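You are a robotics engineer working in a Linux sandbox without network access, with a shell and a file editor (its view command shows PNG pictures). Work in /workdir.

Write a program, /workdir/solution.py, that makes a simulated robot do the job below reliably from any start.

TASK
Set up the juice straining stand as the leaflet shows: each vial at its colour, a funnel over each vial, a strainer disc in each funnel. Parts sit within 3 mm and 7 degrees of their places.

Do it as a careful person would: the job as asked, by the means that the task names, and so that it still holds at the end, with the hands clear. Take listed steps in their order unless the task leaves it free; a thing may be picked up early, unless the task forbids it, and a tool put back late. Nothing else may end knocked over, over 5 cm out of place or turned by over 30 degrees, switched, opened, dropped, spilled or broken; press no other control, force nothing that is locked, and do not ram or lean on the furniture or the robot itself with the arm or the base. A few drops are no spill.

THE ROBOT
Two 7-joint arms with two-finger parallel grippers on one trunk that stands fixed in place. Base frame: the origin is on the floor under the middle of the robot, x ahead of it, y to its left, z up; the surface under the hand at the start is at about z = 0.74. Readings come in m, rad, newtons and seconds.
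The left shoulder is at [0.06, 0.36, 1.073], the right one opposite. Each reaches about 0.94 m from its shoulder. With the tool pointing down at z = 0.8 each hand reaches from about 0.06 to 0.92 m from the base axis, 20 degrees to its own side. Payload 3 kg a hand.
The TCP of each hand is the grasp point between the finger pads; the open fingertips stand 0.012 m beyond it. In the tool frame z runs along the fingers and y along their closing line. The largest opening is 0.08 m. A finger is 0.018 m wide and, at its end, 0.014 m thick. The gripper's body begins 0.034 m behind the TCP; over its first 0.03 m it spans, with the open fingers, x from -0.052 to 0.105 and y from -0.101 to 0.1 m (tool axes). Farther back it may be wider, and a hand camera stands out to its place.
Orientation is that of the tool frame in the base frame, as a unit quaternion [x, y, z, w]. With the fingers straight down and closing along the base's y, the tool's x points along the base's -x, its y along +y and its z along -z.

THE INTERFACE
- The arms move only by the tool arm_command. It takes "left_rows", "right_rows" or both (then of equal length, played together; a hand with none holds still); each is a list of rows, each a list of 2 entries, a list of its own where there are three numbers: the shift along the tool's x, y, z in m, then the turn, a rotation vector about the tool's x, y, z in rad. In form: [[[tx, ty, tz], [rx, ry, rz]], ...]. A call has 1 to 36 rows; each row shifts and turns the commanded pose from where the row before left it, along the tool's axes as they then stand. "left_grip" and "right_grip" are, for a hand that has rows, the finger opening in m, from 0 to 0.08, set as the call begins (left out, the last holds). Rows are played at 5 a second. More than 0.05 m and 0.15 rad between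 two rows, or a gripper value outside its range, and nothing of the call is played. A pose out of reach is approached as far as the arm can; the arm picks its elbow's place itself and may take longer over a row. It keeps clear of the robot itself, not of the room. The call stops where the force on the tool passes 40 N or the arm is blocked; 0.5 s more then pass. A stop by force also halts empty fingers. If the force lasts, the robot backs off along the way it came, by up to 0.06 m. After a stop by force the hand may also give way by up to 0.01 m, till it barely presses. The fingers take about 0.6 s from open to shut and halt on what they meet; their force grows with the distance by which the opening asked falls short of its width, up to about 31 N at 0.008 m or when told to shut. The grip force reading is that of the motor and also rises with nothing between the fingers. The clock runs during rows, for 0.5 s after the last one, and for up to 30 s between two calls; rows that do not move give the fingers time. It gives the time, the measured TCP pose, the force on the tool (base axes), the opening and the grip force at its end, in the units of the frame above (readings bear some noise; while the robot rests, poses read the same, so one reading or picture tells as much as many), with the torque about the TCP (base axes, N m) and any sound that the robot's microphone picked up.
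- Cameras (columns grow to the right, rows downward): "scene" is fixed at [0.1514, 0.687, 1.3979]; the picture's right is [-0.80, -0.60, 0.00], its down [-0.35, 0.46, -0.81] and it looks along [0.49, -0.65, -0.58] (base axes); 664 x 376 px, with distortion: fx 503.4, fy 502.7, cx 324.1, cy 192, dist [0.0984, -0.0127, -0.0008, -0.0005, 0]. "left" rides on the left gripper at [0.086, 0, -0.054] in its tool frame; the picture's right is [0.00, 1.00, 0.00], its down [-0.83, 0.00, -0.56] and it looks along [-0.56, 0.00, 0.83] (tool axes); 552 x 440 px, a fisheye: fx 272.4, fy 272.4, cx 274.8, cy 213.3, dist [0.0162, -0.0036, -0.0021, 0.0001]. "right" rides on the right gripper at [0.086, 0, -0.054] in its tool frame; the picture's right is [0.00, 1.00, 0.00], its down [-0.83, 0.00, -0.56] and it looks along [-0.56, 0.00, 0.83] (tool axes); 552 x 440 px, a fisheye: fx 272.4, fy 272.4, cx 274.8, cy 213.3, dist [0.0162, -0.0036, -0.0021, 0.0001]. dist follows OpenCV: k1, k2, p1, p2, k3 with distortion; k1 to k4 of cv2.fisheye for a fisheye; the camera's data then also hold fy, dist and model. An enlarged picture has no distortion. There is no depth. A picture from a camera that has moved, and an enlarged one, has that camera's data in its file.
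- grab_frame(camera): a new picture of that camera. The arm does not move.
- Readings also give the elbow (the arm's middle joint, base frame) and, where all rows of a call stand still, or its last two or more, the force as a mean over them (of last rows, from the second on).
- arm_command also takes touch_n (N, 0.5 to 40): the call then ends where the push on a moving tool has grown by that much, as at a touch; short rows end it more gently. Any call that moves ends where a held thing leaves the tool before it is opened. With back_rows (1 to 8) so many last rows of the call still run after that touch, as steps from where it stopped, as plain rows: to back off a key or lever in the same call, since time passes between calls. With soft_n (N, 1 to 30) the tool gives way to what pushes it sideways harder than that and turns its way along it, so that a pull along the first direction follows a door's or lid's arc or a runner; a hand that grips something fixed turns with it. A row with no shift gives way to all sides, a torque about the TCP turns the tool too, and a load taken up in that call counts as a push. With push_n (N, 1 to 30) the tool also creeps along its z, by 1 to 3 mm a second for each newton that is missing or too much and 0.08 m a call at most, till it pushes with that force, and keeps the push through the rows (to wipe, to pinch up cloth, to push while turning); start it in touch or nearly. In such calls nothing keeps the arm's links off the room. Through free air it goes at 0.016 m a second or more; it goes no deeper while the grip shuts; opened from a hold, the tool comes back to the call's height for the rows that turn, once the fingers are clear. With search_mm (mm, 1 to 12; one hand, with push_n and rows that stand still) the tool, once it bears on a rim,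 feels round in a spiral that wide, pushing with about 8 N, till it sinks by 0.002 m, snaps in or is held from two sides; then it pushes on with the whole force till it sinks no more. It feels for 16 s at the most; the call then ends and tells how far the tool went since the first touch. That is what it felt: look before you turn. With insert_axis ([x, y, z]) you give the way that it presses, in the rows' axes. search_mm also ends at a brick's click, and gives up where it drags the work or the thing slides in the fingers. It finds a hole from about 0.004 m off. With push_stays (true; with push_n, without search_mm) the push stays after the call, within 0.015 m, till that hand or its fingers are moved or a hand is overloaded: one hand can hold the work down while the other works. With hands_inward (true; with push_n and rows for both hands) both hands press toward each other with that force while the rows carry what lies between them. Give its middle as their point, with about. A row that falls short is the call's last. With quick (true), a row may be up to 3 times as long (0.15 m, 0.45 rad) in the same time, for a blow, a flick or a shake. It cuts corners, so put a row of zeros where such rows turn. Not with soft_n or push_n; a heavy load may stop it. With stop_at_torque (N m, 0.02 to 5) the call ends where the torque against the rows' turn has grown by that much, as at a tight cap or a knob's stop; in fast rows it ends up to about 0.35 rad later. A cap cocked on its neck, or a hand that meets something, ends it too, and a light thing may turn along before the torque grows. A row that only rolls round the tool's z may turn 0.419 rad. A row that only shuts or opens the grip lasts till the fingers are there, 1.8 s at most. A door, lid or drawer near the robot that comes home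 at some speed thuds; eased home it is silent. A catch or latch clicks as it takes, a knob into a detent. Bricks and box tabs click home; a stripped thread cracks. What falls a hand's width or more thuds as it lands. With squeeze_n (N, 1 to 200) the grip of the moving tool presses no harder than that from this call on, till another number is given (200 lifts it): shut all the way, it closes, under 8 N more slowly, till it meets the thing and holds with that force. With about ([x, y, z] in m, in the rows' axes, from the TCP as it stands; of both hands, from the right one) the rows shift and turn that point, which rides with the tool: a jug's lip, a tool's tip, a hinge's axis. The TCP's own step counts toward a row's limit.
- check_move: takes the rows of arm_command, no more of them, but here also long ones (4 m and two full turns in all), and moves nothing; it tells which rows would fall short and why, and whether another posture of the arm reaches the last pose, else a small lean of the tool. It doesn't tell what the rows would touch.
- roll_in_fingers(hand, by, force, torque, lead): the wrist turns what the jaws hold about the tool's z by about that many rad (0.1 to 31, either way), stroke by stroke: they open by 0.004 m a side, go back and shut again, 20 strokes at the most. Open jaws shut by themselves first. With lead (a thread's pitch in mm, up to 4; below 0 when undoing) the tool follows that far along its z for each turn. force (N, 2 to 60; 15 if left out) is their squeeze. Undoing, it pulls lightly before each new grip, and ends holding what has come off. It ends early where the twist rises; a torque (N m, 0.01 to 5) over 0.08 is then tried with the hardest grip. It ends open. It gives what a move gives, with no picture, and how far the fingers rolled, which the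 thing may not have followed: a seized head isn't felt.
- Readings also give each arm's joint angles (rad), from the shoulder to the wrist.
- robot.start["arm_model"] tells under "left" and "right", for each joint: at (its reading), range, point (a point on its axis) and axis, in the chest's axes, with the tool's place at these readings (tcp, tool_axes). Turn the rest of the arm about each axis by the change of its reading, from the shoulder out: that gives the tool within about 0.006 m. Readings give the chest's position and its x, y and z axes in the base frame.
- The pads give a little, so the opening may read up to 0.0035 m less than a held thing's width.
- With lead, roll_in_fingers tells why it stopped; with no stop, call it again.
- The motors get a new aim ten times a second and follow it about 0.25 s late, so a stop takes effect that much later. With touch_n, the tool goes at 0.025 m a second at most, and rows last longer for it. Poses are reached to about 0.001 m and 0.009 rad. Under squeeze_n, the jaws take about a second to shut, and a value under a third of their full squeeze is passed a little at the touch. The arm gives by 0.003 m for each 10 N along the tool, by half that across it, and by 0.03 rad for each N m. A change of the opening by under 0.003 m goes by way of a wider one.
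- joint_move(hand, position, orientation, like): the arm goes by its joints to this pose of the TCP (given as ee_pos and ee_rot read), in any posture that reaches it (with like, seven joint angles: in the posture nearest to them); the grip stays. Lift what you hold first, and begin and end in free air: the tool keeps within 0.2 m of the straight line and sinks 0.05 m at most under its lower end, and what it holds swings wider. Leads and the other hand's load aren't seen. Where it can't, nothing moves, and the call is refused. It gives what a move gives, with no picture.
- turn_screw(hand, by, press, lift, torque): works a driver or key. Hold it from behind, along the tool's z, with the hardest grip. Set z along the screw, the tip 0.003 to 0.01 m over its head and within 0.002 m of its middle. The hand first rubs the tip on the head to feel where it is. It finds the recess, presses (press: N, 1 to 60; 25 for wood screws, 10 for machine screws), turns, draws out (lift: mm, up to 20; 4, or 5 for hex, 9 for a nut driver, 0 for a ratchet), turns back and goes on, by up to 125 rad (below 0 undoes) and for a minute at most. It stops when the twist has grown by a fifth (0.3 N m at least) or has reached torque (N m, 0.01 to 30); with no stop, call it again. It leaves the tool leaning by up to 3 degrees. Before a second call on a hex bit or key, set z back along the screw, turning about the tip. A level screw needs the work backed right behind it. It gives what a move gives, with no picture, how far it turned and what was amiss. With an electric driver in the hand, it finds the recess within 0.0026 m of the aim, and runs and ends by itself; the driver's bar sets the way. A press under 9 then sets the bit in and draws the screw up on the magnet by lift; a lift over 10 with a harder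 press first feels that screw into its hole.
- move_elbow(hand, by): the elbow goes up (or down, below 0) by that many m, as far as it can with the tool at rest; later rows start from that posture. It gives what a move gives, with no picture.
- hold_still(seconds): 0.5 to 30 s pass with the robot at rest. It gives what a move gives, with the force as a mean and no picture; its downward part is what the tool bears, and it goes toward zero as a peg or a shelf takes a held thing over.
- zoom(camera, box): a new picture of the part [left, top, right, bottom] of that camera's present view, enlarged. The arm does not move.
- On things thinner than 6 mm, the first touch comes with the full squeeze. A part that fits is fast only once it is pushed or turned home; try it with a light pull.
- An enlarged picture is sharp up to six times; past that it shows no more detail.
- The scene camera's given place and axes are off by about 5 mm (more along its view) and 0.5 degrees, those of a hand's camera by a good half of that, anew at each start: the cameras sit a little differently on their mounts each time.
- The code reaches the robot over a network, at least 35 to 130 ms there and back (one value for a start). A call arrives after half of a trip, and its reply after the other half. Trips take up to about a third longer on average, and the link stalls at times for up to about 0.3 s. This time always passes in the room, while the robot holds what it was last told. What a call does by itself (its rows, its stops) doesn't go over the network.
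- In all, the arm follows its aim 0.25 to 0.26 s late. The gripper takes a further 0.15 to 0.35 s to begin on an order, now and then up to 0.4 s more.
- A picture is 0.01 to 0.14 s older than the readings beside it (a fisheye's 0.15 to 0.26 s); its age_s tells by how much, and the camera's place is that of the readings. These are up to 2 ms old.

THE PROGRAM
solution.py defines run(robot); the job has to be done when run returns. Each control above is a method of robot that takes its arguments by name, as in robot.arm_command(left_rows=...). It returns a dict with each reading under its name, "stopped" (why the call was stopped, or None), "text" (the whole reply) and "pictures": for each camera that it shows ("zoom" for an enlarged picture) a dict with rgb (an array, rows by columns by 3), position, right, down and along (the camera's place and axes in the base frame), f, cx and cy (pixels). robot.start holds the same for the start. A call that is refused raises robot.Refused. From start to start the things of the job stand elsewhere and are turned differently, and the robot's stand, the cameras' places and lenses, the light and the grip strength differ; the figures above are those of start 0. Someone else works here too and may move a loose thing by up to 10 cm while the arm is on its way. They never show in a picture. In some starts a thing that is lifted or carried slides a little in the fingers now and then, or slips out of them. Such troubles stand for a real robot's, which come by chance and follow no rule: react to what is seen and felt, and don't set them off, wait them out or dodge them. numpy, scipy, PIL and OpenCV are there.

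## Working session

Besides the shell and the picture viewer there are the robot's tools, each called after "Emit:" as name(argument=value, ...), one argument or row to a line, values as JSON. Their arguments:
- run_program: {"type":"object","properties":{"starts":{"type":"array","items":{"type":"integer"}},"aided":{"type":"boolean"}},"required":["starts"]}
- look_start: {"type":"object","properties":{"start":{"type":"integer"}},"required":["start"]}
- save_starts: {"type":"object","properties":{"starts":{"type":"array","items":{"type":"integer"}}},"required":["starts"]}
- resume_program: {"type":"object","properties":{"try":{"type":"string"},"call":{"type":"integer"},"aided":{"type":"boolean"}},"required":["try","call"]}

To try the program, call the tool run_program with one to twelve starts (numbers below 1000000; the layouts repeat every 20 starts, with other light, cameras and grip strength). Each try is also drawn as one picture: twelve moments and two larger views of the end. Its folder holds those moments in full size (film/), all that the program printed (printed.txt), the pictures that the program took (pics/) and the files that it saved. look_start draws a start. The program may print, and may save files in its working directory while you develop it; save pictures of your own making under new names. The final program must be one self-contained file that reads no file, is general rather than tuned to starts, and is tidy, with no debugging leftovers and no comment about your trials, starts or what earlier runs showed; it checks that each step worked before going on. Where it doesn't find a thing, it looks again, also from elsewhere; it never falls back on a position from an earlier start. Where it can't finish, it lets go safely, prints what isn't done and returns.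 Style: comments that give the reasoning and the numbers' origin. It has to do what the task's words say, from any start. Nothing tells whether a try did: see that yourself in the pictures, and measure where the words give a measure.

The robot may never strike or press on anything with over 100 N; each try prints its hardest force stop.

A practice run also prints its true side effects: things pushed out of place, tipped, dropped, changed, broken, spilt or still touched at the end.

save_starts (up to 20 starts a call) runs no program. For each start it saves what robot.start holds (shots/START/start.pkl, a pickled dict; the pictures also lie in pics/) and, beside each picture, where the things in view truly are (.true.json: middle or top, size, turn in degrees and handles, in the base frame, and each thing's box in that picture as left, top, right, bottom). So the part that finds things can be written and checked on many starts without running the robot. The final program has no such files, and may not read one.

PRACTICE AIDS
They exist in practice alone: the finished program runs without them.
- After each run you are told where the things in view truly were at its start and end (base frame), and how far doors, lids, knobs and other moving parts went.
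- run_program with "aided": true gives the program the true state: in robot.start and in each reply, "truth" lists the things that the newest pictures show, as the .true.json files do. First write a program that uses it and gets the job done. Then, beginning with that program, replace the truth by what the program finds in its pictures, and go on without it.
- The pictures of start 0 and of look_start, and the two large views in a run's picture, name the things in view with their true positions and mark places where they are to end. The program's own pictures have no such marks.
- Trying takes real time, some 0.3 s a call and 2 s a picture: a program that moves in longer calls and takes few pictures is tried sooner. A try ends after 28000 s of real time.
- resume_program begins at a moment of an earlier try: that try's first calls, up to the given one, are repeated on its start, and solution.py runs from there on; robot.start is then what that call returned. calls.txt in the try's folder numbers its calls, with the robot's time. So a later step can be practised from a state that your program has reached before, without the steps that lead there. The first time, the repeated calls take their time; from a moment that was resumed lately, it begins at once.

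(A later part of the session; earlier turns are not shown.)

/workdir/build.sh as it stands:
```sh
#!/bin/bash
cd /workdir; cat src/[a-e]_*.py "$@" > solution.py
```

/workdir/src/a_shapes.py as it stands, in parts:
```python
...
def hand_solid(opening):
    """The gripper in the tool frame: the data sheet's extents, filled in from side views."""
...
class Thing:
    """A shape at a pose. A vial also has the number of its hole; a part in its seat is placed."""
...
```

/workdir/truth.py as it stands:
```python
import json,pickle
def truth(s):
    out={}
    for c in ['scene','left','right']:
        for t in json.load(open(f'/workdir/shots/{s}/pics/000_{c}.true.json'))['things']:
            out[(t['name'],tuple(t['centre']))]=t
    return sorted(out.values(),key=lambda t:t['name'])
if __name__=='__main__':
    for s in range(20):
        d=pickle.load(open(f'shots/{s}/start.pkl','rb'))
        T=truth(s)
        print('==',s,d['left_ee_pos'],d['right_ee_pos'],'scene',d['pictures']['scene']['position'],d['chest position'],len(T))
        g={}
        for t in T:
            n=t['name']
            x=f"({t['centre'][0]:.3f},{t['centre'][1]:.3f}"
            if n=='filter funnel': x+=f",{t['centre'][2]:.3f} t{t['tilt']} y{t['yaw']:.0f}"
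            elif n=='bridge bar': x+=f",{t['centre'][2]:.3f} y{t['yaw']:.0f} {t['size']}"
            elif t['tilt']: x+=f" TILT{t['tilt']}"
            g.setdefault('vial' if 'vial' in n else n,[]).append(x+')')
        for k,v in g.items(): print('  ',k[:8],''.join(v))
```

```bash
cd /workdir; cat src/a_shapes.py
```

```text
"""Sets up the juice straining stand in the leaflet's order: vials, pillars, bar, funnels, discs.

The hand cameras find every thing by fitting its known outline to the edges in their pictures.
Each part is then looked at from close by, picked up, measured again in the fingers, lowered
into its seat by touch and checked there. Lengths are in m, angles in rad unless said otherwise.
"""
import cv2
import numpy as np
from scipy.optimize import linear_sum_assignment
from scipy.spatial.transform import Rotation

UP = np.array([0.0, 0.0, 1.0])
DOWNWARD = np.diag([-1.0, 1.0, -1.0])  # the tool with its fingers straight down
TABLE = 0.74


def turn(vector):
    return Rotation.from_rotvec(vector).as_matrix()


def turn_between(a, b):
    """The rotation vector of the shortest turn that takes direction a to direction b."""
    cross = np.cross(a, b)
    sine = np.linalg.norm(cross)
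    if sine < 1e-9:
        return np.zeros(3) if a @ b > 0 else np.pi * unit(np.cross(a, [0.6, 0.8, 0.0]))
    return cross / sine * np.arctan2(sine, a @ b)


def unit(v):
    return v / np.maximum(np.linalg.norm(v, axis=-1, keepdims=True), 1e-12)


def pose(rotation=np.eye(3), position=(0, 0, 0)):
    matrix = np.eye(4)
    matrix[:3, :3], matrix[:3, 3] = rotation, position
    return matrix


def shifted(matrix, offset):
    return pose(matrix[:3, :3], matrix[:3, 3] + offset)


def apply(matrix, points):
    return points @ matrix[:3, :3].T + matrix[:3, 3]


def into(matrix, points):
    return (points - matrix[:3, 3]) @ matrix[:3, :3]


def pose_gap(a, b):
    """Distance and angle between two poses."""
    angle = Rotation.from_matrix(a[:3, :3].T @ b[:3, :3]).magnitude()
    return np.linalg.norm(a[:3, 3] - b[:3, 3]), angle


def tool_turn(yaw, tilt):
    """Tool orientation, from degrees. A positive tilt lifts the camera's side of the hand."""
    return turn(np.radians(yaw) * UP) @ DOWNWARD @ turn([0, np.radians(tilt), 0])


# ---------------------------------------------------------------------------------------------
# Shapes. An outline is an array of rows [point, tangent].

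def circle(centre, radius, step):
    count = max(8, round(2 * np.pi * radius / step))
    angle = (np.arange(count) + 0.5) * 2 * np.pi / count
    cos, sin, zero = np.cos(angle), np.sin(angle), np.zeros(count)
    return np.hstack([np.c_[cos, sin, zero] * radius + centre, np.c_[-sin, cos, zero]])


def line(a, b, step):
    a, b = np.array(a, float), np.array(b, float)
    count = max(1, round(np.linalg.norm(b - a) / step))
    share = (np.arange(count)[:, None] + 0.5) / count
    return np.hstack([a + share * (b - a), np.tile(unit(b - a), (count, 1))])


def rectangle(low, high, z, step):
    corners = [(low[0], low[1], z), (high[0], low[1], z), (high[0], high[1], z),
               (low[0], high[1], z)]
    return np.vstack([line(corners[i - 1], corners[i], step) for i in range(4)])


class Solid:
    """A union of boxes (low corner, high corner) and of cylinders (radius, from, to) about z."""

    def __init__(self, boxes=(), cylinders=()):
        self.boxes = [(np.array(low, float), np.array(high, float)) for low, high in boxes]
        self.cylinders = list(cylinders)

    def distance(self, points):
        """Signed distance of points in the solid's own frame."""
        best = np.full(points.shape[:-1], np.inf)
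        x, y, z = points[..., 0], points[..., 1], points[..., 2]
        gaps = [[np.maximum(low[i] - v, v - high[i]) for i, v in enumerate((x, y, z))]
                for low, high in self.boxes]
        gaps += [[np.hypot(x, y) - radius, np.maximum(bottom - z, z - top)]
                 for radius, bottom, top in self.cylinders]
        for gap in gaps:
            outside = np.sqrt(sum(np.maximum(g, 0) ** 2 for g in gap))
            best = np.minimum(best, outside + np.minimum(np.maximum.reduce(gap), 0))
        return best

    def hides(self, points, eye, grow):
        """Which points the solid, grown by so much, hides from the eye (all in its own frame)."""
        ray = eye - points
        ray = np.where(np.abs(ray) < 1e-9, 1e-9, ray)
        hidden = np.zeros(len(points), bool)
        for low, high in self.boxes:
            a, b = (low - grow - points) / ray, (high + grow - points) / ray
            enter, leave = np.minimum(a, b).max(1), np.maximum(a, b).min(1)
            hidden |= np.maximum(enter, 0) < np.minimum(leave, 1)
        if self.cylinders:
            square = (ray[:, :2] ** 2).sum(1)
            nearest = -(points[:, :2] * ray[:, :2]).sum(1) / square
            miss = ((points[:, :2] + nearest[:, None] * ray[:, :2]) ** 2).sum(1)
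        for radius, bottom, top in self.cylinders:
            half = np.sqrt(np.maximum((radius + grow) ** 2 - miss, 0) / square)
            a = (bottom - grow - points[:, 2]) / ray[:, 2]
            b = (top + grow - points[:, 2]) / ray[:, 2]
            enter = np.maximum(np.minimum(a, b), nearest - half)
            leave = np.minimum(np.maximum(a, b), nearest + half)
            hidden |= np.maximum(enter, 0) < np.minimum(leave, 1)
        return hidden

    def surface(self, step):
        """Points all over the surface, no further apart than step."""
        def span(a, b):
            return np.linspace(a, b, int(np.ceil((b - a) / step)) + 1)

        points = []
        for low, high in self.boxes:
            grid = np.stack(np.meshgrid(*map(span, low, high)), -1).reshape(-1, 3)
            points.append(grid[(np.isclose(grid, low) | np.isclose(grid, high)).any(1)])
        for radius, bottom, top in self.cylinders:
            points += [circle(z * UP, radius, step)[:, :3] for z in span(bottom, top)]
        return np.vstack(points)


class Round(Solid):
    """A turned part. Its frame stands at its foot, with z along its axis.

    bore: inner radius of an open top. width: where the pads hold it. grips: heights for the
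    middle of the pads, best first. leans: degrees from upright in which it may be found lying.
    """

    def __init__(self, name, cylinders, width, grips, leans, bore=0.0):
        super().__init__(cylinders=cylinders)
        self.name, self.width, self.grips, self.leans, self.bore = name, width, grips, leans, bore
        self.height = cylinders[-1][2]
        self.middle = self.height / 2 * UP
        self.cloud = self.surface(0.005)
        self.rings = [circle(z * UP, r, 0.0025) for r, low, high in cylinders for z in (low, high)]
        if bore:
            self.rings.append(circle(self.height * UP, bore, 0.004))

    def outline(self, eye):
        rows = list(self.rings)
        reach, bearing = np.hypot(eye[0], eye[1]), np.arctan2(eye[1], eye[0])
        for radius, bottom, top in self.cylinders:
            if reach > 1.5 * radius:  # the flanks are where the lines of sight graze
                for side in (-1, 1):
                    angle = bearing + side * np.arccos(radius / reach)
                    x, y = radius * np.cos(angle), radius * np.sin(angle)
                    rows.append(line((x, y, bottom), (x, y, top), 0.0025))
        rows = np.vstack(rows)
        return rows[~self.hides(rows[:, :3], eye, -0.0003)]


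class Plate(Solid):
    """A flat thing. Its frame lies in its top face, with y along its length."""

    def __init__(self, name, low, high, thickness, marks, depth=None):
        super().__init__(boxes=[((*low, -(depth or thickness)), (*high, 0))])
        self.name, self.thickness, self.width = name, thickness, high[0] - low[0]
        self.middle = np.zeros(3)
        self.cloud = self.surface(0.008)
        self.face = np.vstack([rectangle(low, high, 0, 0.008)] + marks)
        self.rows = np.vstack([self.face, rectangle(low, high, -thickness, 0.016)])

    def outline(self, eye):
        return self.rows[~self.hides(self.rows[:, :3], eye, -0.0003)]


# All sizes were measured in enlarged pictures of the things, to about 0.2 mm.
VIAL = Round('vial', [(0.014, 0, 0.062)], 0.028, (0.050, 0.056, 0.060), (90,), bore=0.012)
PILLAR = Round('pillar', [(0.011, 0, 0.076), (0.0044, 0.076, 0.092)], 0.022, (0.065,), (90,))
FUNNEL = Round('funnel', [(0.0038, 0, 0.012), (0.0098, 0.0173, 0.028), (0.021, 0.028, 0.056)],
               0.042, (0.045, 0.050), (30, 45, 58, 74, 90, 180), bore=0.0185)
DISC = Round('disc', [(0.017, 0, 0.003), (0.0034, 0.003, 0.029), (0.0064, 0.031, 0.045)],
             0.013, (0.038,), (104,))

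VIAL_HOLES = 0.056 * np.arange(2, -3, -1)  # along the base and the bar, from the robot's left
PILLAR_HOLES = (0.158, -0.158)
HOLE_DEPTH = 0.013  # of all holes in the base
SHOULDER = 0.076  # the height on a pillar at which the bar rests
CUP = 0.028  # the height on a funnel at which it rests on the bar
CUP_FLOOR = 0.0315  # the height in a funnel at which a disc rests
LABEL_X = -0.0305  # the coloured labels are 17 x 36 mm and lie in front of their holes

BASE = Plate('base', (-0.044, -0.18), (0.036, 0.18), 0.021,
             [circle((0, y, 0), 0.0146, 0.004) for y in VIAL_HOLES]
             + [circle((0, y, 0), 0.0114, 0.004) for y in PILLAR_HOLES]
             + [rectangle((LABEL_X - 0.0085, y - 0.018), (LABEL_X + 0.0085, y + 0.018), 0, 0.008)
                for y in VIAL_HOLES])
BAR = Plate('bar', (-0.022, -0.174), (0.022, 0.174), 0.012,
            [circle((0, y, 0), 0.0107, 0.003) for y in VIAL_HOLES]
            + [circle((0, y, 0), 0.0048, 0.003) for y in PILLAR_HOLES])
RACK_HOLES = [(0, -0.056, 0), (0, 0, 0), (0, 0.056, 0), (0.06, -0.028, 0), (0.06, 0.028, 0)]
RACK_TOP = 0.038
RACK = Plate('rack', (-0.029, -0.086), (0.089, 0.086), 0.008,
             [circle(hole, 0.0115, 0.005) for hole in RACK_HOLES], depth=RACK_TOP)
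# The leaflet is an A3 board with a printed grid. Its x runs up the board from the lower edge.
LEAFLET = Plate('leaflet', (0, -0.213), (0.305, 0.213), 0.004,
                [line((0.01, y, 0), (0.276, y, 0), 0.016) for y in (-0.102, 0, 0.102)]
                + [line((0.143, -0.2, 0), (0.143, 0.2, 0), 0.016)])
LEAFLET_LEAN = turn([0, -np.radians(60), 0])


def hand_solid(opening):
    """The gripper in the tool frame: the data sheet's extents, filled in from side views."""
    boxes = [((-0.025, -0.102, -0.100), (0.025, 0.102, -0.034)),  # body
             ((-0.054, -0.018, -0.080), (-0.025, 0.018, -0.038)),  # box on the body
             ((0.070, -0.020, -0.083), (0.108, 0.020, -0.038)),  # camera
             ((0.025, -0.009, -0.098), (0.075, 0.009, -0.060)),  # camera stalk
             ((-0.060, -0.110, -0.160), (0.060, 0.110, -0.100))]  # flange, handle and cable
    for inner, outer, top, tip, half in ((0, 0.0145, -0.0065, 0.012, 0.009),  # pad
                                         (0.009, 0.021, -0.015, -0.0065, 0.010),
                                         (0.012, 0.027, -0.034, -0.015, 0.0105)):
        near, far = opening / 2 + inner, opening / 2 + outer
        boxes += [((-half, near, top), (half, far, tip)), ((-half, -far, top), (half, -near, tip))]
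    return Solid(boxes)


PAD_MIDDLE = 0.003  # beyond the TCP


class Thing:
    """A shape at a pose. A vial also has the number of its hole; a part in its seat is placed."""

    def __init__(self, shape, at):
        self.shape, self.at = shape, at
        self.hole = None
        self.placed = False

    @property
    def axis(self):
        return self.at[:3, 2]

    @property
    def middle(self):
        return apply(self.at, self.shape.middle)

    @property
    def cloud(self):
        return apply(self.at, self.shape.cloud)

    @property
    def lean(self):
        return np.arccos(np.clip(self.axis[2], -1, 1))

    def distance(self, points):
        return self.shape.distance(into(self.at, points))

    def hides(self, points, eye, grow):
        return self.shape.hides(into(self.at, points), into(self.at, eye), grow)

    def outline(self, eye):
        rows = self.shape.outline(into(self.at, eye))
        return apply(self.at, rows[:, :3]), rows[:, 3:] @ self.at[:3, :3].T
```

```bash
cd /workdir; cat src/b_vision.py; cat t1.py
```

```text
# ---------------------------------------------------------------------------------------------
# Pictures

# The hand camera's nominal pose in the tool frame, from the robot's description.
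CAMERA = pose(turn([0, -0.5974, 0]) @ turn(np.pi / 2 * UP), (0.0862, 0, -0.0545))


class Mount:
    """How a hand camera truly sits, as a small shift and turn of the pose that is reported."""

    def __init__(self):
        self.error = np.eye(4)
        self.known = False


class View:
    """One fisheye picture from a hand camera."""

    def __init__(self, picture, mount, opening):
        self.mount, self.rgb = mount, picture['rgb'].astype(np.float32)
        self.focus, self.bend = picture['f'], picture['dist']
        self.centre = np.array([picture['cx'], picture['cy']]) - 0.5  # given from a pixel's corner
        axes = np.column_stack([picture[name] for name in ('right', 'down', 'along')])
        self.reported = pose(Rotation.from_matrix(axes).as_matrix(), picture['position'])
        self.tool = self.reported @ np.linalg.inv(CAMERA)
        self.hand = Thing(hand_solid(opening), self.tool)
        self.smooth = cv2.GaussianBlur(self.rgb, (0, 0), 0.8)
        # Outside the lens's circle the picture is black; its border is no edge of a thing.
        black = cv2.morphologyEx((self.rgb.max(2) < 4).astype(np.uint8), cv2.MORPH_OPEN,
                                 np.ones((7, 7)))
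        self.usable = cv2.erode(1 - black, np.ones((11, 11)), borderValue=0) > 0
        self.fine, self.coarse = self.edge_field(1.0), self.edge_field(2.0)

    @property
    def camera(self):
        return self.reported @ self.mount.error

    @property
    def eye(self):
        return self.camera[:3, 3]

    def edge_field(self, blur):
        """Per pixel a complex number: size = edge strength (0 to 1), angle = twice its normal's.

        Logarithms make it independent of the light. The strength is taken against the
        picture's median, which is its grain, or against 1 % contrast a pixel if that is more.
        """
        image = cv2.GaussianBlur(np.log(self.rgb + 12), (0, 0), blur)
        dy, dx = np.gradient(image, axis=(0, 1))
        field = ((dx + 1j * dy) ** 2).sum(2)
        size = np.abs(field)
        floor = max(9 * np.median(size[self.usable]), 3 * 0.01 ** 2)
        return (field / (size + floor)).astype(np.complex64)

    def project(self, points):
        local = into(self.camera, points)
        off_axis = np.hypot(local[..., 0], local[..., 1]) + 1e-12
        angle = np.arctan2(off_axis, local[..., 2])
        square, (k1, k2, k3, k4) = np.minimum(angle ** 2, 2), self.bend
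        radius = angle * (1 + square * (k1 + square * (k2 + square * (k3 + square * k4))))
        return self.centre + local[..., :2] * (self.focus * radius / off_axis)[..., None]

    def trace(self, points, tangents):
        """Pixels of outline points, and the outline's unit normals there as complex numbers."""
        pixels = self.project(points)
        along = unit(self.project(points + 1e-4 * tangents) - pixels)
        return pixels, 1j * (along[..., 0] + 1j * along[..., 1])

    def at(self, image, pixels):
        """The image's values at the nearest pixels; those outside get the border's."""
        index = np.rint(pixels).astype(int)
        return image[np.clip(index[..., 1], 0, image.shape[0] - 1),
                     np.clip(index[..., 0], 0, image.shape[1] - 1)]

    def sees(self, points, others=(), grow=0.001):
        seen = self.at(self.usable, self.project(points))
        for other in [self.hand, *others]:
            seen &= ~other.hides(points, self.eye, grow)
        return seen

    def free_mask(self, things):
        """The pixels that show neither the hand nor one of these things (every 4th is tested)."""
        rows, columns = self.usable.shape
        offset = (np.mgrid[2:rows:4, 2:columns:4][::-1].T - self.centre) / self.focus
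        radius = np.linalg.norm(offset, axis=-1, keepdims=True)
        angle = radius / (1 + self.bend[0] * radius ** 2)
        rays = np.concatenate([np.sin(angle) * unit(offset), np.cos(angle)], -1)
        far = apply(self.camera, 1.5 * rays.reshape(-1, 3))
        free = self.sees(far, things, 0.002).reshape(rays.shape[:2]).T.astype(np.uint8)
        return cv2.resize(free, (columns, rows), interpolation=cv2.INTER_NEAREST) > 0

    def edges(self, pixels, normals, reach):
        """Signed distance from each pixel to the best edge along its normal, and its quality."""
        steps = np.arange(-reach - 1, reach + 1.1, 0.5)
        spots = (pixels[:, 0] + 1j * pixels[:, 1])[:, None] + steps * normals[:, None]
        profile = sum(cv2.remap(self.smooth, (spots + side).real.astype(np.float32),
                                (spots + side).imag.astype(np.float32), cv2.INTER_CUBIC)
                      for side in (-1j * normals[:, None], 0, 1j * normals[:, None]))
        slope = np.linalg.norm(profile[:, 2:] - profile[:, :-2], axis=2)
        before, here, after = slope[:, :-2], slope[:, 1:-1], slope[:, 2:]
        steps, spots = steps[2:-2], spots[:, 2:-2]
        field = self.at(self.fine, np.stack([spots.real, spots.imag], -1))
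        quality = np.maximum((field * np.conj(normals[:, None]) ** 2).real, 0)
        quality *= (here >= before) & (here > after)
        best = (quality * np.exp(-(steps / reach) ** 2)).argmax(1)
        pick = np.arange(len(pixels)), best
        a, b, c = before[pick], here[pick], after[pick]
        between = 0.25 * (a - c) / np.minimum(a - 2 * b + c, -1e-6)  # the parabola's vertex
        return steps[best] + np.clip(between, -0.25, 0.25), quality[pick]

    def visible_outline(self, thing, others):
        points, tangents = thing.outline(self.eye)
        seen = self.sees(points, [other for other in others if other is not thing], 0.0)
        return points[seen], tangents[seen], seen.mean()


# ---------------------------------------------------------------------------------------------
# Fitting outlines to edges

def freedom(shift, angle, axes=np.eye(3)):
    """How far a thing may plausibly be from its guess, along and about axes (as information)."""
    both = np.kron(np.eye(2), axes)
    return both @ np.diag(1 / np.r_[shift, angle] ** 2) @ both.T


STANDING = freedom((0.02, 0.02, 2e-5), (1e-4, 1e-4, 0.2))  # upright on a known level
LOOSE = freedom((0.02, 0.02, 0.004), (0.3, 0.3, 0.3))
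MOUNT_PLAY = freedom((0.002,) * 3, (0.005,) * 3)  # as the robot's description gives it


def fit(things, freedoms, views, others=(), reaches=(4, 3, 2, 2), mount=None):
    """Moves the things, and the camera on its mount if one is given, till outlines meet edges.

    Gauss-Newton on the distances in pixels, once for each reach of the search for edges.
    """
    size = 6 * len(things) + 6
    prior = np.zeros((size, size))
    for i, block in enumerate([*freedoms, MOUNT_PLAY]):
        prior[6 * i:6 * i + 6, 6 * i:6 * i + 6] = block
    moved = np.zeros(size)
    for reach in reaches:
        slopes, misses, weights = [np.zeros((0, size))], [np.zeros(0)], [np.zeros(0)]
        for view in views:
            for i, thing in enumerate(things):
                points, tangents, _ = view.visible_outline(thing, others)
                if len(points) < 4:
                    continue
                pixels, normals = view.trace(points, tangents)
                miss, quality = view.edges(pixels, normals, reach)
                moves = (view.project(points[:, None] + 1e-5 * np.eye(3)) - pixels[:, None]) / 1e-5
                gain = moves[..., 0] * normals.real[:, None] + moves[..., 1] * normals.imag[:, None]
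                slope = np.zeros((len(points), size))
                slope[:, 6 * i:6 * i + 6] = np.c_[gain, np.cross(points - thing.middle, gain)]
                if view.mount is mount:
                    axes = view.camera[:3, :3]
                    slope[:, -6:] = -np.c_[gain @ axes, np.cross(points - view.eye, gain) @ axes]
                slopes.append(slope)
                misses.append(miss)
                weights.append(quality ** 2)
        slope, miss, weight = np.vstack(slopes), np.concatenate(misses), np.concatenate(weights)
        step = np.zeros(size)
        for spread in (reach / 2, reach / 3, reach / 4, reach / 4):  # wrong edges fade out
            weighted = slope.T * (weight / (1 + ((miss - slope @ step) / spread) ** 2))
            step = np.linalg.solve(weighted @ slope + prior, weighted @ miss - prior @ moved)
        moved += step
        for thing, change in zip(things, step.reshape(-1, 6)):
            rotation = turn(change[3:]) @ thing.at[:3, :3]
            thing.at = pose(rotation, thing.middle + change[:3] - rotation @ thing.shape.middle)
        if mount:
            mount.error = mount.error @ pose(turn(step[-3:]), step[-6:-3])


def match(thing, views, others=()):
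    """How well the outline lies on edges (0 to 1), and the largest share of it that one view sees."""
    total, count, share = 0.0, 1e-9, 0.0
    for view in views:
        points, tangents, seen = view.visible_outline(thing, others)
        if len(points) < 4:
            continue
        miss, quality = view.edges(*view.trace(points, tangents), 2)
        weight = min(1, 0.3 / np.linalg.norm(thing.middle - view.eye)) ** 2  # small is vague
        total += weight * (quality * np.exp(-(miss / 1.3) ** 4)).sum()
        count += weight * len(points)
        share = max(share, seen)
    return total / count, share


# ---------------------------------------------------------------------------------------------
# Searching

def plane_grid(low, high, z, step):
    x, y = np.meshgrid(np.arange(low[0], high[0], step), np.arange(low[1], high[1], step),
                       indexing='ij')
    return np.stack([x, y, np.full_like(x, z)], -1)


def find_plate(shape, z, views, low, high, yaws, known):
    """The level plate at height z that fits best within the box, by correlating edge fields."""
    step, half = 0.0025, 76  # the template spans +-0.19 m, the base's half diagonal
    grid = plane_grid(np.array(low) - half * step, np.array(high) + half * step, z, step)
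    field, cover = 0, 0.3  # starting above 0 plays down what is seen only from far off
    for view in views:
        pixels = view.project(grid)
        seen = view.at(view.free_mask(known), pixels)
        weight = seen * np.minimum(1, 0.35 / np.linalg.norm(grid - view.eye, axis=-1)) ** 2
        edge = view.at(view.coarse, pixels)
        normal = np.sqrt(edge)
        # A gradient in the picture becomes one in the plane by the chain rule.
        along_x, along_y = (slope[..., 0] * normal.real + slope[..., 1] * normal.imag
                            for slope in np.gradient(pixels, axis=(0, 1)))
        field = field + weight * np.abs(edge) * np.exp(2j * np.arctan2(along_y, along_x))
        cover = cover + weight
    field = cv2.GaussianBlur(np.dstack([field.real / cover, field.imag / cover])
                             .astype(np.float32), (0, 0), 0.8)
    peaks = []
    for yaw in np.radians(yaws):
        rotation = turn(yaw * UP)
        cells = np.rint(shape.face[:, :3] @ rotation.T / step).astype(int) + half
        angle = 2 * (np.arctan2(shape.face[:, 4], shape.face[:, 3]) + yaw + np.pi / 2)
        template = np.zeros((2 * half + 1, 2 * half + 1, 2), np.float32)
        template[cells[:, 0], cells[:, 1]] = np.c_[np.cos(angle), np.sin(angle)]
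        _, score, _, (j, i) = cv2.minMaxLoc(cv2.matchTemplate(field, template, cv2.TM_CCORR))
        peaks.append((score, pose(rotation, grid[i + half, j + half])))
    peaks.sort(key=lambda peak: -peak[0])
    return best_fitted([Thing(shape, at) for _, at in peaks[:4]], STANDING, views, known)


def find_leaflet(views, low, high, known):
    """Tries the leaflet's outline all over the box, turned by up to 24 degrees from the robot."""
    places = plane_grid(low, high, TABLE + 0.003, 0.008).reshape(-1, 3)
    masks = [view.free_mask(known) for view in views]
    rows, peaks = LEAFLET.face[::3], []
    for yaw in np.radians(np.arange(-24, 25, 3)):
        rotation = turn(yaw * UP) @ LEAFLET_LEAN
        points, score = places[:, None] + rows[:, :3] @ rotation.T, 0
        for view, mask in zip(views, masks):
            pixels, normals = view.trace(points, rows[:, 3:] @ rotation.T)
            score = score + (view.at(view.coarse * mask, pixels) * np.conj(normals) ** 2).real.sum(1)
        peaks += [(score[i], pose(rotation, places[i])) for i in np.argsort(-score)[:3]]
    peaks.sort(key=lambda peak: -peak[0])
    return best_fitted([Thing(LEAFLET, at) for _, at in peaks[:6]], STANDING, views, known)


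def best_fitted(guesses, play, views, known):
    """Refines each guess and returns the best one with its match."""
    for guess in guesses:
        fit([guess], [play], views, known, (6, 4, 3, 2))
    scores = [match(guess, views, known)[0] for guess in guesses]
    return guesses[int(np.argmax(scores))], max(scores)


def resting_poses(shape, leans, level):
    """Poses above the origin in which the part touches the level, every 15 degrees of heading."""
    poses = []
    for lean in np.radians(leans):
        for heading in np.radians(np.arange(0, 360, 15) if 0 < lean < np.pi else [0]):
            rotation = turn(heading * UP) @ turn([0, lean, 0])
            lowest = ((shape.cloud - shape.middle) @ rotation.T)[:, 2].min()
            poses.append(pose(rotation, (level - lowest) * UP - rotation @ shape.middle))
    return poses


class Search:
    """Looks for round parts in a box of the table, wherever the views show unexplained edges."""

    TILE = 0.03  # within a tile an outline looks the same, so it is only shifted in the picture

    def __init__(self, views, low, high, known):
        self.views = views
        self.masks = [view.free_mask(known) for view in views]
        self.fields = [view.coarse * mask for view, mask in zip(views, self.masks)]
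        tiles = plane_grid(low, high, TABLE + 0.015, self.TILE).reshape(-1, 3)
        self.cells = plane_grid([-self.TILE / 2] * 2, [self.TILE / 2] * 2, 0, 0.0025).reshape(-1, 3)
        self.tiles = []
        for tile in tiles:
            spots = tile + 1.5 * self.cells
            pixels = [view.project(spots) for view in views]
            seen = np.array([v.at(m, p).mean() for v, m, p in zip(views, self.masks, pixels)])
            busy = np.array([np.abs(v.at(f, p)).mean()
                             for v, f, p in zip(views, self.fields, pixels)])
            weight = np.array([min(1, 0.3 / np.linalg.norm(tile - v.eye)) ** 2 for v in views])
            best = [i for i in np.argsort(-weight * seen)[:4] if seen[i] > 0.2]
            if best and busy[best].sum() > 0.2 * seen[best].sum():  # bare table stays under 0.2
                self.tiles.append((tile * [1, 1, 0], [(i, weight[i]) for i in best]))

    def guesses(self, shape, rests, count):
        """The best-scoring poses of the shape, at most two for a tile."""
        peaks = []
        for tile, chosen in self.tiles:
            local = []
            for rest in rests:
                thing = Thing(shape, shifted(rest, tile))
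                total, cover = 0, 30.0  # so that a few outline points cannot score well alone
                for i, weight in chosen:
                    view = self.views[i]
                    points, tangents = thing.outline(view.eye)
                    pixels, normals = view.trace(points[::2], tangents[::2])
                    shifts = view.project(thing.middle + self.cells) - view.project(thing.middle)
                    spots = pixels + shifts[:, None]
                    total += weight * (view.at(self.fields[i], spots) @ np.conj(normals) ** 2).real
                    cover += weight * view.at(self.masks[i], spots).sum(1)
                score = total / cover
                local.append((score.max(), shifted(thing.at, self.cells[score.argmax()])))
            peaks += sorted(local, key=lambda peak: -peak[0])[:2]
        peaks.sort(key=lambda peak: -peak[0])
        return [Thing(shape, at) for score, at in peaks[:count] if score > 0.15]
from solution import *
import pickle,time
from truth import truth
np.set_printoptions(precision=3,suppress=True)
print(CAMERA)
for s in range(20):
    d=pickle.load(open(f'shots/{s}/start.pkl','rb')); t=time.time()
    vs=[View(d['pictures'][h],Mount(),0.08) for h in('left','right')]
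    b,sc=find_plate(BASE,.761,vs,(.3,-.3),(.9,.4),np.arange(-40,41,2),[])
    print(s,b.at[:3,3],round(b.at[1,0],3),round(sc,2),[round(match(b,[v])[0],2) for v in vs],round(time.time()-t,1))
```

```bash
cd /workdir; cat src/explib.py; cat truth.py; cat montage.py; python truth.py | head -60
```

```text
import numpy as np, time, pickle
from scipy.spatial.transform import Rotation as Rot
DOWN=np.diag([-1.,1,-1])
def rz(a): return Rot.from_rotvec([0,0,a]).as_matrix()
def ry(a): return Rot.from_rotvec([0,a,0]).as_matrix()
def rx(a): return Rot.from_rotvec([a,0,0]).as_matrix()
def tool(yaw,tilt=0,roll=0): return rz(np.radians(yaw))@DOWN@ry(np.radians(tilt))@rx(np.radians(roll))
CAMP=np.array([0.086,0,-0.054])
class X:
    def __init__(s,robot):
        s.r=robot; s.last=robot.hold_still(seconds=0.5); s.log=[]
        s.cmd={h:s.meas(h) for h in('left','right')}
    def meas(s,h): return np.array(s.last[h+'_ee_pos']),Rot.from_quat(s.last[h+'_ee_rot']).as_matrix()
    def rows(s,h,p,R,step=0.045,rstep=0.14,n=None):
        p0,R0=s.cmd[h]; p=np.array(p,float)
        rv=Rot.from_matrix(R0.T@R).as_rotvec()
        n=n or max(1,int(np.ceil(max(np.linalg.norm(p-p0)/step,np.linalg.norm(rv)/rstep))))
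        out=[];Rc=R0
        for i in range(n):
            out.append([(Rc.T@(p-p0)/n).tolist(),(rv/n).tolist()]); Rc=Rc@Rot.from_rotvec(rv/n).as_matrix()
        return out
    def move(s,h,p,R=None,step=0.045,grip=None,still=0,quiet=False,**kw):
        if R is None: R=s.cmd[h][1]
        rows=s.rows(h,p,R,step)+[[[0,0,0],[0,0,0]]]*still
        t=time.time()
        for i in range(0,len(rows),36):
            a={h+'_rows':rows[i:i+36]}
            if grip is not None: a[h+'_grip']=grip
            s.last=s.r.arm_command(**a,**kw)
        s.cmd[h]=(np.array(p,float),R)
        if not quiet: s.rep(h,f'move {len(rows)} rows {time.time()-t:.1f}s')
        if s.last['stopped'] or np.linalg.norm(s.meas(h)[0]-p)>0.005: s.cmd[h]=s.meas(h)
        return s.last
    def rep(s,h,tag=''):
        p,R=s.cmd[h];pm,Rm=s.meas(h)
        print(tag,h,'t',s.last['time_s'],np.round(p,4),'err mm',np.round((pm-p)*1e3,1),'mrad',np.round(Rot.from_matrix(Rm@R.T).as_rotvec()*1e3,0),'F',s.last[h+'_wrist_force'],'w',s.last[h+'_gripper_width'],s.last[h+'_finger_force'],'q',s.last[h+'_joint angles'],s.last['stopped'])
    def hold(s,h,t=0.5):
        s.last=s.r.hold_still(seconds=t); s.rep(h,'hold')
    def look(s,h,tag=''):
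        r=s.r.grab_frame(camera=h); s.log.append((tag,h,r['pictures'][h],{k:v for k,v in s.last.items() if k!='pictures'},r.get('truth'))); return r['pictures'][h]
    def zoom(s,h,P,half,tag=''):
        p,R=s.meas(h); c=p+R@CAMP
        pic=dict(f=272.4,cx=274.8,cy=213.3)
        Rc=R@np.array([[0,1,0],[-.8265,0,-.563],[-.563,0,.8265]]).T
        d=Rc.T@(np.array(P)-c); r=np.hypot(d[0],d[1]); th=np.arctan2(r,d[2])
        u=pic['cx']+pic['f']*th*d[0]/r; v=pic['cy']+pic['f']*th*d[1]/r
        hw=max(30,pic['f']*half/np.linalg.norm(d))
        r=s.r.zoom(camera=h,box=[int(max(0,u-hw)),int(max(0,v-hw)),int(min(551,u+hw)),int(min(439,v+hw))])
        s.log.append((tag,h,r['pictures']['zoom'],{k:v for k,v in s.last.items() if k!='pictures'},r.get('truth'))); return r['pictures']['zoom']
    def aim(s,h,P,dist,yaw,tilt):
        """camera looks at P from dist; tilt=-34.3 is camera straight down"""
        R=tool(yaw,tilt); al=R@np.array([-.563,0,.8265])
        s.move(h,np.array(P)-al*dist-R@CAMP,R,still=1)
    def save(s): pickle.dump(s.log,open('log.pkl','wb'))
import json,pickle
def truth(s):
    out={}
    for c in ['scene','left','right']:
        for t in json.load(open(f'/workdir/shots/{s}/pics/000_{c}.true.json'))['things']:
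            out[(t['name'],tuple(t['centre']))]=t
    return sorted(out.values(),key=lambda t:t['name'])
if __name__=='__main__':
    for s in range(20):
        d=pickle.load(open(f'shots/{s}/start.pkl','rb'))
        T=truth(s)
        print('==',s,d['left_ee_pos'],d['right_ee_pos'],'scene',d['pictures']['scene']['position'],d['chest position'],len(T))
        g={}
        for t in T:
            n=t['name']
            x=f"({t['centre'][0]:.3f},{t['centre'][1]:.3f}"
            if n=='filter funnel': x+=f",{t['centre'][2]:.3f} t{t['tilt']} y{t['yaw']:.0f}"
            elif n=='bridge bar': x+=f",{t['centre'][2]:.3f} y{t['yaw']:.0f} {t['size']}"
            elif t['tilt']: x+=f" TILT{t['tilt']}"
            g.setdefault('vial' if 'vial' in n else n,[]).append(x+')')
        for k,v in g.items(): print('  ',k[:8],''.join(v))
import sys,cv2,numpy as np
def montage(files,out,cols=3,w=None,label=True):
    ims=[cv2.imread(f) if isinstance(f,str) else f for f in files]
    if w: ims=[cv2.resize(i,(w,int(i.shape[0]*w/i.shape[1])),interpolation=cv2.INTER_AREA if w<i.shape[1] else cv2.INTER_CUBIC) for i in ims]
    H=max(i.shape[0] for i in ims);W=max(i.shape[1] for i in ims)
    rows=(len(ims)+cols-1)//cols
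    o=np.zeros((rows*H,cols*W,3),np.uint8)
    for k,i in enumerate(ims):
        y,x=k//cols*H,k%cols*W
        o[y:y+i.shape[0],x:x+i.shape[1]]=i
        if label: cv2.putText(o,files[k].split('/')[-1][:-4] if isinstance(files[k],str) else str(k),(x+3,y+14),0,0.5,(0,255,255),1)
    cv2.imwrite(out,o)
if __name__=='__main__':
    montage(sys.argv[4:],sys.argv[1],int(sys.argv[2]),int(sys.argv[3]) or None)
== 0 [0.5413, 0.2164, 1.0232] [0.4921, -0.1875, 1.0011] scene [0.1514 0.687  1.3979] [0.0002, -0.0001, 1.073] 16
   vial (0.647,0.261)(0.757,0.450)(0.925,0.346)(0.720,0.383)(0.696,0.309)
   bridge b (0.842,0.195,0.746 y-89 [0.348, 0.044, 0.012])
   filter f (0.713,-0.161,0.761 t48 y13)(0.710,-0.270,0.778 t0 y-90)(0.740,-0.380,0.768 t0 y29)(0.770,-0.242,0.778 t0 y-90)
   pillar (0.595,0.239)(0.653,0.388)
   strainer (0.603,-0.134)(0.539,-0.137)(0.657,-0.439)(0.618,-0.205)
== 1 [0.5099, 0.1729, 1.0517] [0.5561, -0.3429, 1.0612] scene [0.1625 1.0817 1.5566] [0.0, -0.0001, 1.0731] 16
   vial (0.424,0.282)(0.465,0.410)(0.553,0.270)(0.412,0.353)(0.470,0.250)
   bridge b (0.268,-0.011,0.746 y-95 [0.348, 0.044, 0.012])
   filter f (0.410,-0.264,0.778 t0 y-90)(0.410,-0.320,0.778 t0 y-90)(0.392,-0.427,0.768 t0 y117)(0.597,-0.335,0.768 t0 y9)
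   pillar (0.359,0.229)(0.263,0.326)
   strainer (0.352,-0.231)(0.306,-0.309)(0.327,-0.394)(0.246,-0.308)
== 2 [0.5621, 0.2513, 1.0438] [0.5759, -0.1696, 0.9912] scene [0.0781 1.214  1.324 ] [0.0001, -0.0, 1.073] 16
   vial (0.559,0.323)(0.535,0.508)(0.730,0.440)(0.547,0.448)(0.708,0.304)
   bridge b (0.437,0.133,0.746 y-87 [0.348, 0.044, 0.012])
   filter f (0.560,-0.164,0.778 t0 y-90)(0.560,-0.220,0.778 t0 y-90)(0.550,-0.349,0.758 t58 y-101)(0.705,-0.231,0.768 t0 y70)
   pillar (0.449,0.362)(0.434,0.413)
   strainer (0.455,-0.106)(0.505,-0.119)(0.511,-0.413)(0.392,-0.116)
== 3 [0.6457, 0.248, 1.0088] [0.4789, -0.2193, 1.0728] scene [0.0684 0.7053 1.1046] [0.0001, 0.0001, 1.073] 16
   vial (0.651,0.311)(0.593,0.371)(0.780,0.297)(0.500,0.292)(0.650,0.233)
   bridge b (0.485,0.002,0.746 y77 [0.348, 0.044, 0.012])
   filter f (0.610,-0.264,0.778 t0 y-90)(0.610,-0.320,0.778 t0 y-90)(0.652,-0.471,0.761 t90 y-160)(0.670,-0.292,0.778 t0 y-90)
   pillar (0.507,0.237)(0.529,0.342)
   strainer (0.501,-0.208)(0.529,-0.270)(0.471,-0.490)(0.522,-0.329)
== 4 [0.54, 0.2272, 1.0477] [0.503, -0.3159, 1.0235] scene [-0.0081  0.5725  1.4244] [0.0, 0.0, 1.0729] 16
   vial (0.611,0.299)(0.673,0.445)(0.710,0.316)(0.540,0.351)(0.748,0.205)
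   bridge b (0.472,0.071,0.746 y-93 [0.348, 0.044, 0.012])
   filter f (0.610,-0.214,0.778 t0 y-90)(0.610,-0.270,0.778 t0 y-90)(0.608,-0.378,0.768 t0 y132)(0.670,-0.242,0.778 t0 y-90)
   pillar (0.496,0.279)(0.542,0.282)
   strainer (0.505,-0.159)(0.538,-0.287)(0.482,-0.374)(0.504,-0.228)
== 5 [0.5096, 0.2685, 1.0892] [0.5159, -0.2526, 1.0207] scene [0.3157 0.8695 1.2187] [0.0, 0.0001, 1.0731] 16
   vial (0.575,0.279)(0.499,0.359)(0.706,0.245)(0.670,0.412)(0.639,0.250)
   bridge b (0.422,0.084,0.746 y77 [0.348, 0.044, 0.012])
   filter f (0.560,-0.214,0.778 t0 y-90)(0.560,-0.270,0.778 t0 y-90)(0.613,-0.384,0.768 t0 y42)(0.709,-0.160,0.768 t0 y-78)
   pillar (0.460,0.305)(0.390,0.342)
   strainer (0.456,-0.134)(0.481,-0.228)(0.501,-0.301)(0.399,-0.202)
== 6 [0.6332, 0.1615, 1.0704] [0.4925, -0.2869, 1.0097] scene [0.3699 0.7006 1.5238] [0.0, -0.0, 1.0731] 16
   vial (0.498,0.293)(0.548,0.356)(0.639,0.423)(0.643,0.251)(0.569,0.289)
   bridge b (0.436,0.080,0.746 y-97 [0.348, 0.044, 0.012])
   filter f (0.560,-0.214,0.778 t0 y-90)(0.560,-0.270,0.778 t0 y-90)(0.575,-0.387,0.768 t0 y120)(0.726,-0.193,0.768 t0 y-177)
   pillar (0.439,0.294)(0.441,0.380)
   strainer (0.492,-0.182)(0.503,-0.251)(0.464,-0.308)(0.402,-0.135)
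== 7 [0.5657, 0.286, 1.0212] [0.6289, -0.261, 1.0053] scene [0.0118 0.7258 1.255 ] [-0.0, 0.0, 1.073] 16
   vial (0.586,0.371)(0.506,0.447)(0.668,0.468)(0.722,0.506)(0.672,0.327)
   bridge b (0.501,0.107,0.746 y-88 [0.348, 0.044, 0.012])
   filter f (0.610,-0.164,0.778 t0 y-90)(0.610,-0.220,0.778 t0 y-90)(0.610,-0.276,0.778 t0 y-90)(0.670,-0.192,0.778 t0 y-90)
   pillar (0.537,0.395)(0.470,0.351)
   strainer (0.521,-0.143)(0.537,-0.252)(0.497,-0.393)(0.451,-0.226)
== 8 [0.5032, 0.2327, 1.0609] [0.5098, -0.2682, 1.082] scene [0.3048 0.9228 1.1041] [-0.0001, -0.0, 1.0731] 16
   vial (0.479,0.323)(0.684,0.421)(0.664,0.230)(0.620,0.291)(0.607,0.343)
   bridge b (0.443,0.054,0.746 y-99 [0.348, 0.044, 0.012])
   filter f (0.560,-0.214,0.778 t0 y-90)(0.560,-0.270,0.778 t0 y-90)(0.619,-0.435,0.768 t0 y50)(0.684,-0.246,0.768 t0 y-108)
   pillar (0.402,0.282)(0.451,0.405)
   strainer (0.489,-0.182)(0.447,-0.279)(0.446,-0.381)(0.426,-0.159)
== 9 [0.5446, 0.2353, 1.0579] [0.5829, -0.247, 1.0807] scene [0.3549 0.9095 1.2065] [-0.0, 0.0001, 1.0731] 16
   vial (0.561,0.293)(0.456,0.415)(0.691,0.449)(0.626,0.286)(0.728,0.183)
   bridge b (0.473,0.071,0.746 y-84 [0.348, 0.044, 0.012])
   filter f (0.610,-0.214,0.778 t0 y-90)(0.610,-0.270,0.778 t0 y-90)(0.621,-0.420,0.768 t0 y-105)(0.670,-0.242,0.778 t0 y-90)
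   pillar (0.484,0.305)(0.526,0.409)
   strainer (0.518,-0.181)(0.549,-0.257)(0.510,-0.404)(0.464,-0.189)Exception ignored on flushing sys.stdout:
BrokenPipeError: [Errno 32] Broken pipe
```

View /workdir/start0/pics/000_scene.png

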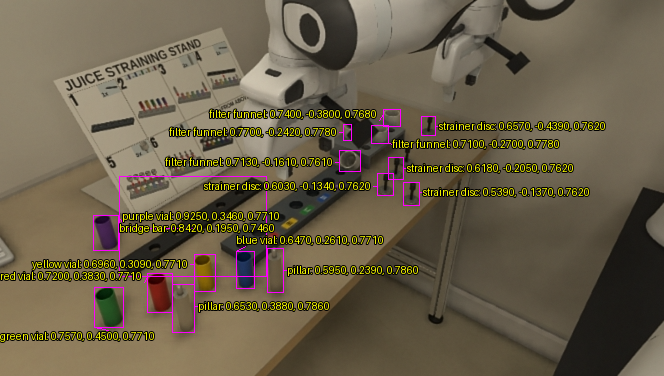

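View /workdir/shots/4/pics/000_right.png

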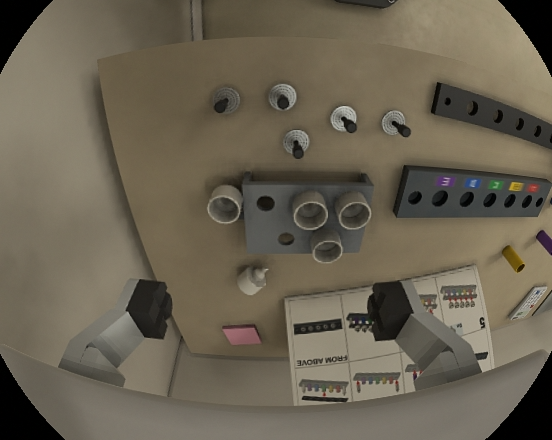

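```bash
cd /workdir; python - <<'E'
import re
s=open('src/a_shapes.py').read()
s=s.replace('''def hand_solid(opening):
    """The gripper in the tool frame: the data sheet's extents, filled in from side views."""
    boxes = [((-0.025, -0.102, -0.100), (0.025, 0.102, -0.034)),  # body
             ((-0.054, -0.018, -0.080), (-0.025, 0.018, -0.038)),  # box on the body
             ((0.070, -0.020, -0.083), (0.108, 0.020, -0.038)),  # camera
             ((0.025, -0.009, -0.098), (0.075, 0.009, -0.060)),  # camera stalk
             ((-0.060, -0.110, -0.160), (0.060, 0.110, -0.100))]  # flange, handle and cable
''','''def hand_solid(opening, whole=True):
    """The gripper in the tool frame: the data sheet's extents, filled in from side views.

    If not whole, it is only what the hand's own camera can have in its picture.
    """
    boxes = [((-0.025, -0.102, -0.100), (0.025, 0.102, -0.034))]  # body
    if whole:
        boxes += [((-0.054, -0.018, -0.080), (-0.025, 0.018, -0.038)),  # box on the body
                  ((0.070, -0.020, -0.083), (0.108, 0.020, -0.038)),  # camera
                  ((0.025, -0.009, -0.098), (0.075, 0.009, -0.060)),  # camera stalk
                  ((-0.060, -0.110, -0.160), (0.060, 0.110, -0.100))]  # flange, handle and cable
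''')
open('src/a_shapes.py','w').write(s)
s=open('src/b_vision.py').read()
s=s.replace("Thing(hand_solid(opening), self.tool)","Thing(hand_solid(opening, whole=False), self.tool)")
open('src/b_vision.py','w').write(s)
E
./build.sh; python t1.py
```

```text
[[ 0.    -0.827 -0.562  0.086]
 [ 1.     0.     0.     0.   ]
 [ 0.    -0.562  0.827 -0.054]
 [ 0.     0.     0.     1.   ]]
0 [0.711 0.053 0.761] 0.003 0.85 [np.float64(0.86), np.float64(0.84)] 1.4
1 [ 0.41  -0.003  0.761] 0.01 0.73 [np.float64(0.78), np.float64(0.6)] 1.3
2 [0.557 0.095 0.761] 0.001 0.56 [np.float64(0.8), np.float64(0.28)] 1.3
3 [0.604 0.002 0.761] -0.0 0.6 [np.float64(0.9), np.float64(0.16)] 1.3
4 [0.608 0.05  0.761] -0.017 0.59 [np.float64(0.55), np.float64(0.67)] 1.3
5 [0.558 0.05  0.761] 0.006 0.62 [np.float64(0.78), np.float64(0.47)] 1.3
6 [0.557 0.054 0.761] 0.01 0.59 [np.float64(0.59), np.float64(0.6)] 1.3
7 [0.609 0.101 0.761] -0.003 0.68 [np.float64(0.9), np.float64(0.24)] 1.3
8 [0.558 0.053 0.761] -0.003 0.79 [np.float64(0.73), np.float64(0.88)] 1.2
9 [0.61  0.055 0.761] -0.0 0.64 [np.float64(0.86), np.float64(0.34)] 0.9
10 [0.658 0.1   0.761] -0.0 0.64 [np.float64(0.84), np.float64(0.4)] 1.0
11 [0.66  0.046 0.761] -0.002 0.64 [np.float64(0.87), np.float64(0.39)] 1.3
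12 [0.608 0.049 0.761] -0.0 0.76 [np.float64(0.7), np.float64(0.86)] 1.3
13 [0.658 0.05  0.761] 0.002 0.82 [np.float64(0.8), np.float64(0.84)] 1.3
14 [0.505 0.097 0.761] -0.005 0.59 [np.float64(0.79), np.float64(0.31)] 1.3
15 [0.659 0.095 0.761] 0.005 0.62 [np.float64(0.89), np.float64(0.22)] 1.3
16 [0.606 0.101 0.761] -0.001 0.65 [np.float64(0.81), np.float64(0.36)] 1.2
17 [0.558 0.048 0.761] 0.003 0.81 [np.float64(0.84), np.float64(0.78)] 1.0
18 [0.608 0.048 0.761] 0.006 0.57 [np.float64(0.71), np.float64(0.38)] 1.0
19 [0.658 0.102 0.761] -0.001 0.8 [np.float64(0.84), np.float64(0.74)] 1.0
```

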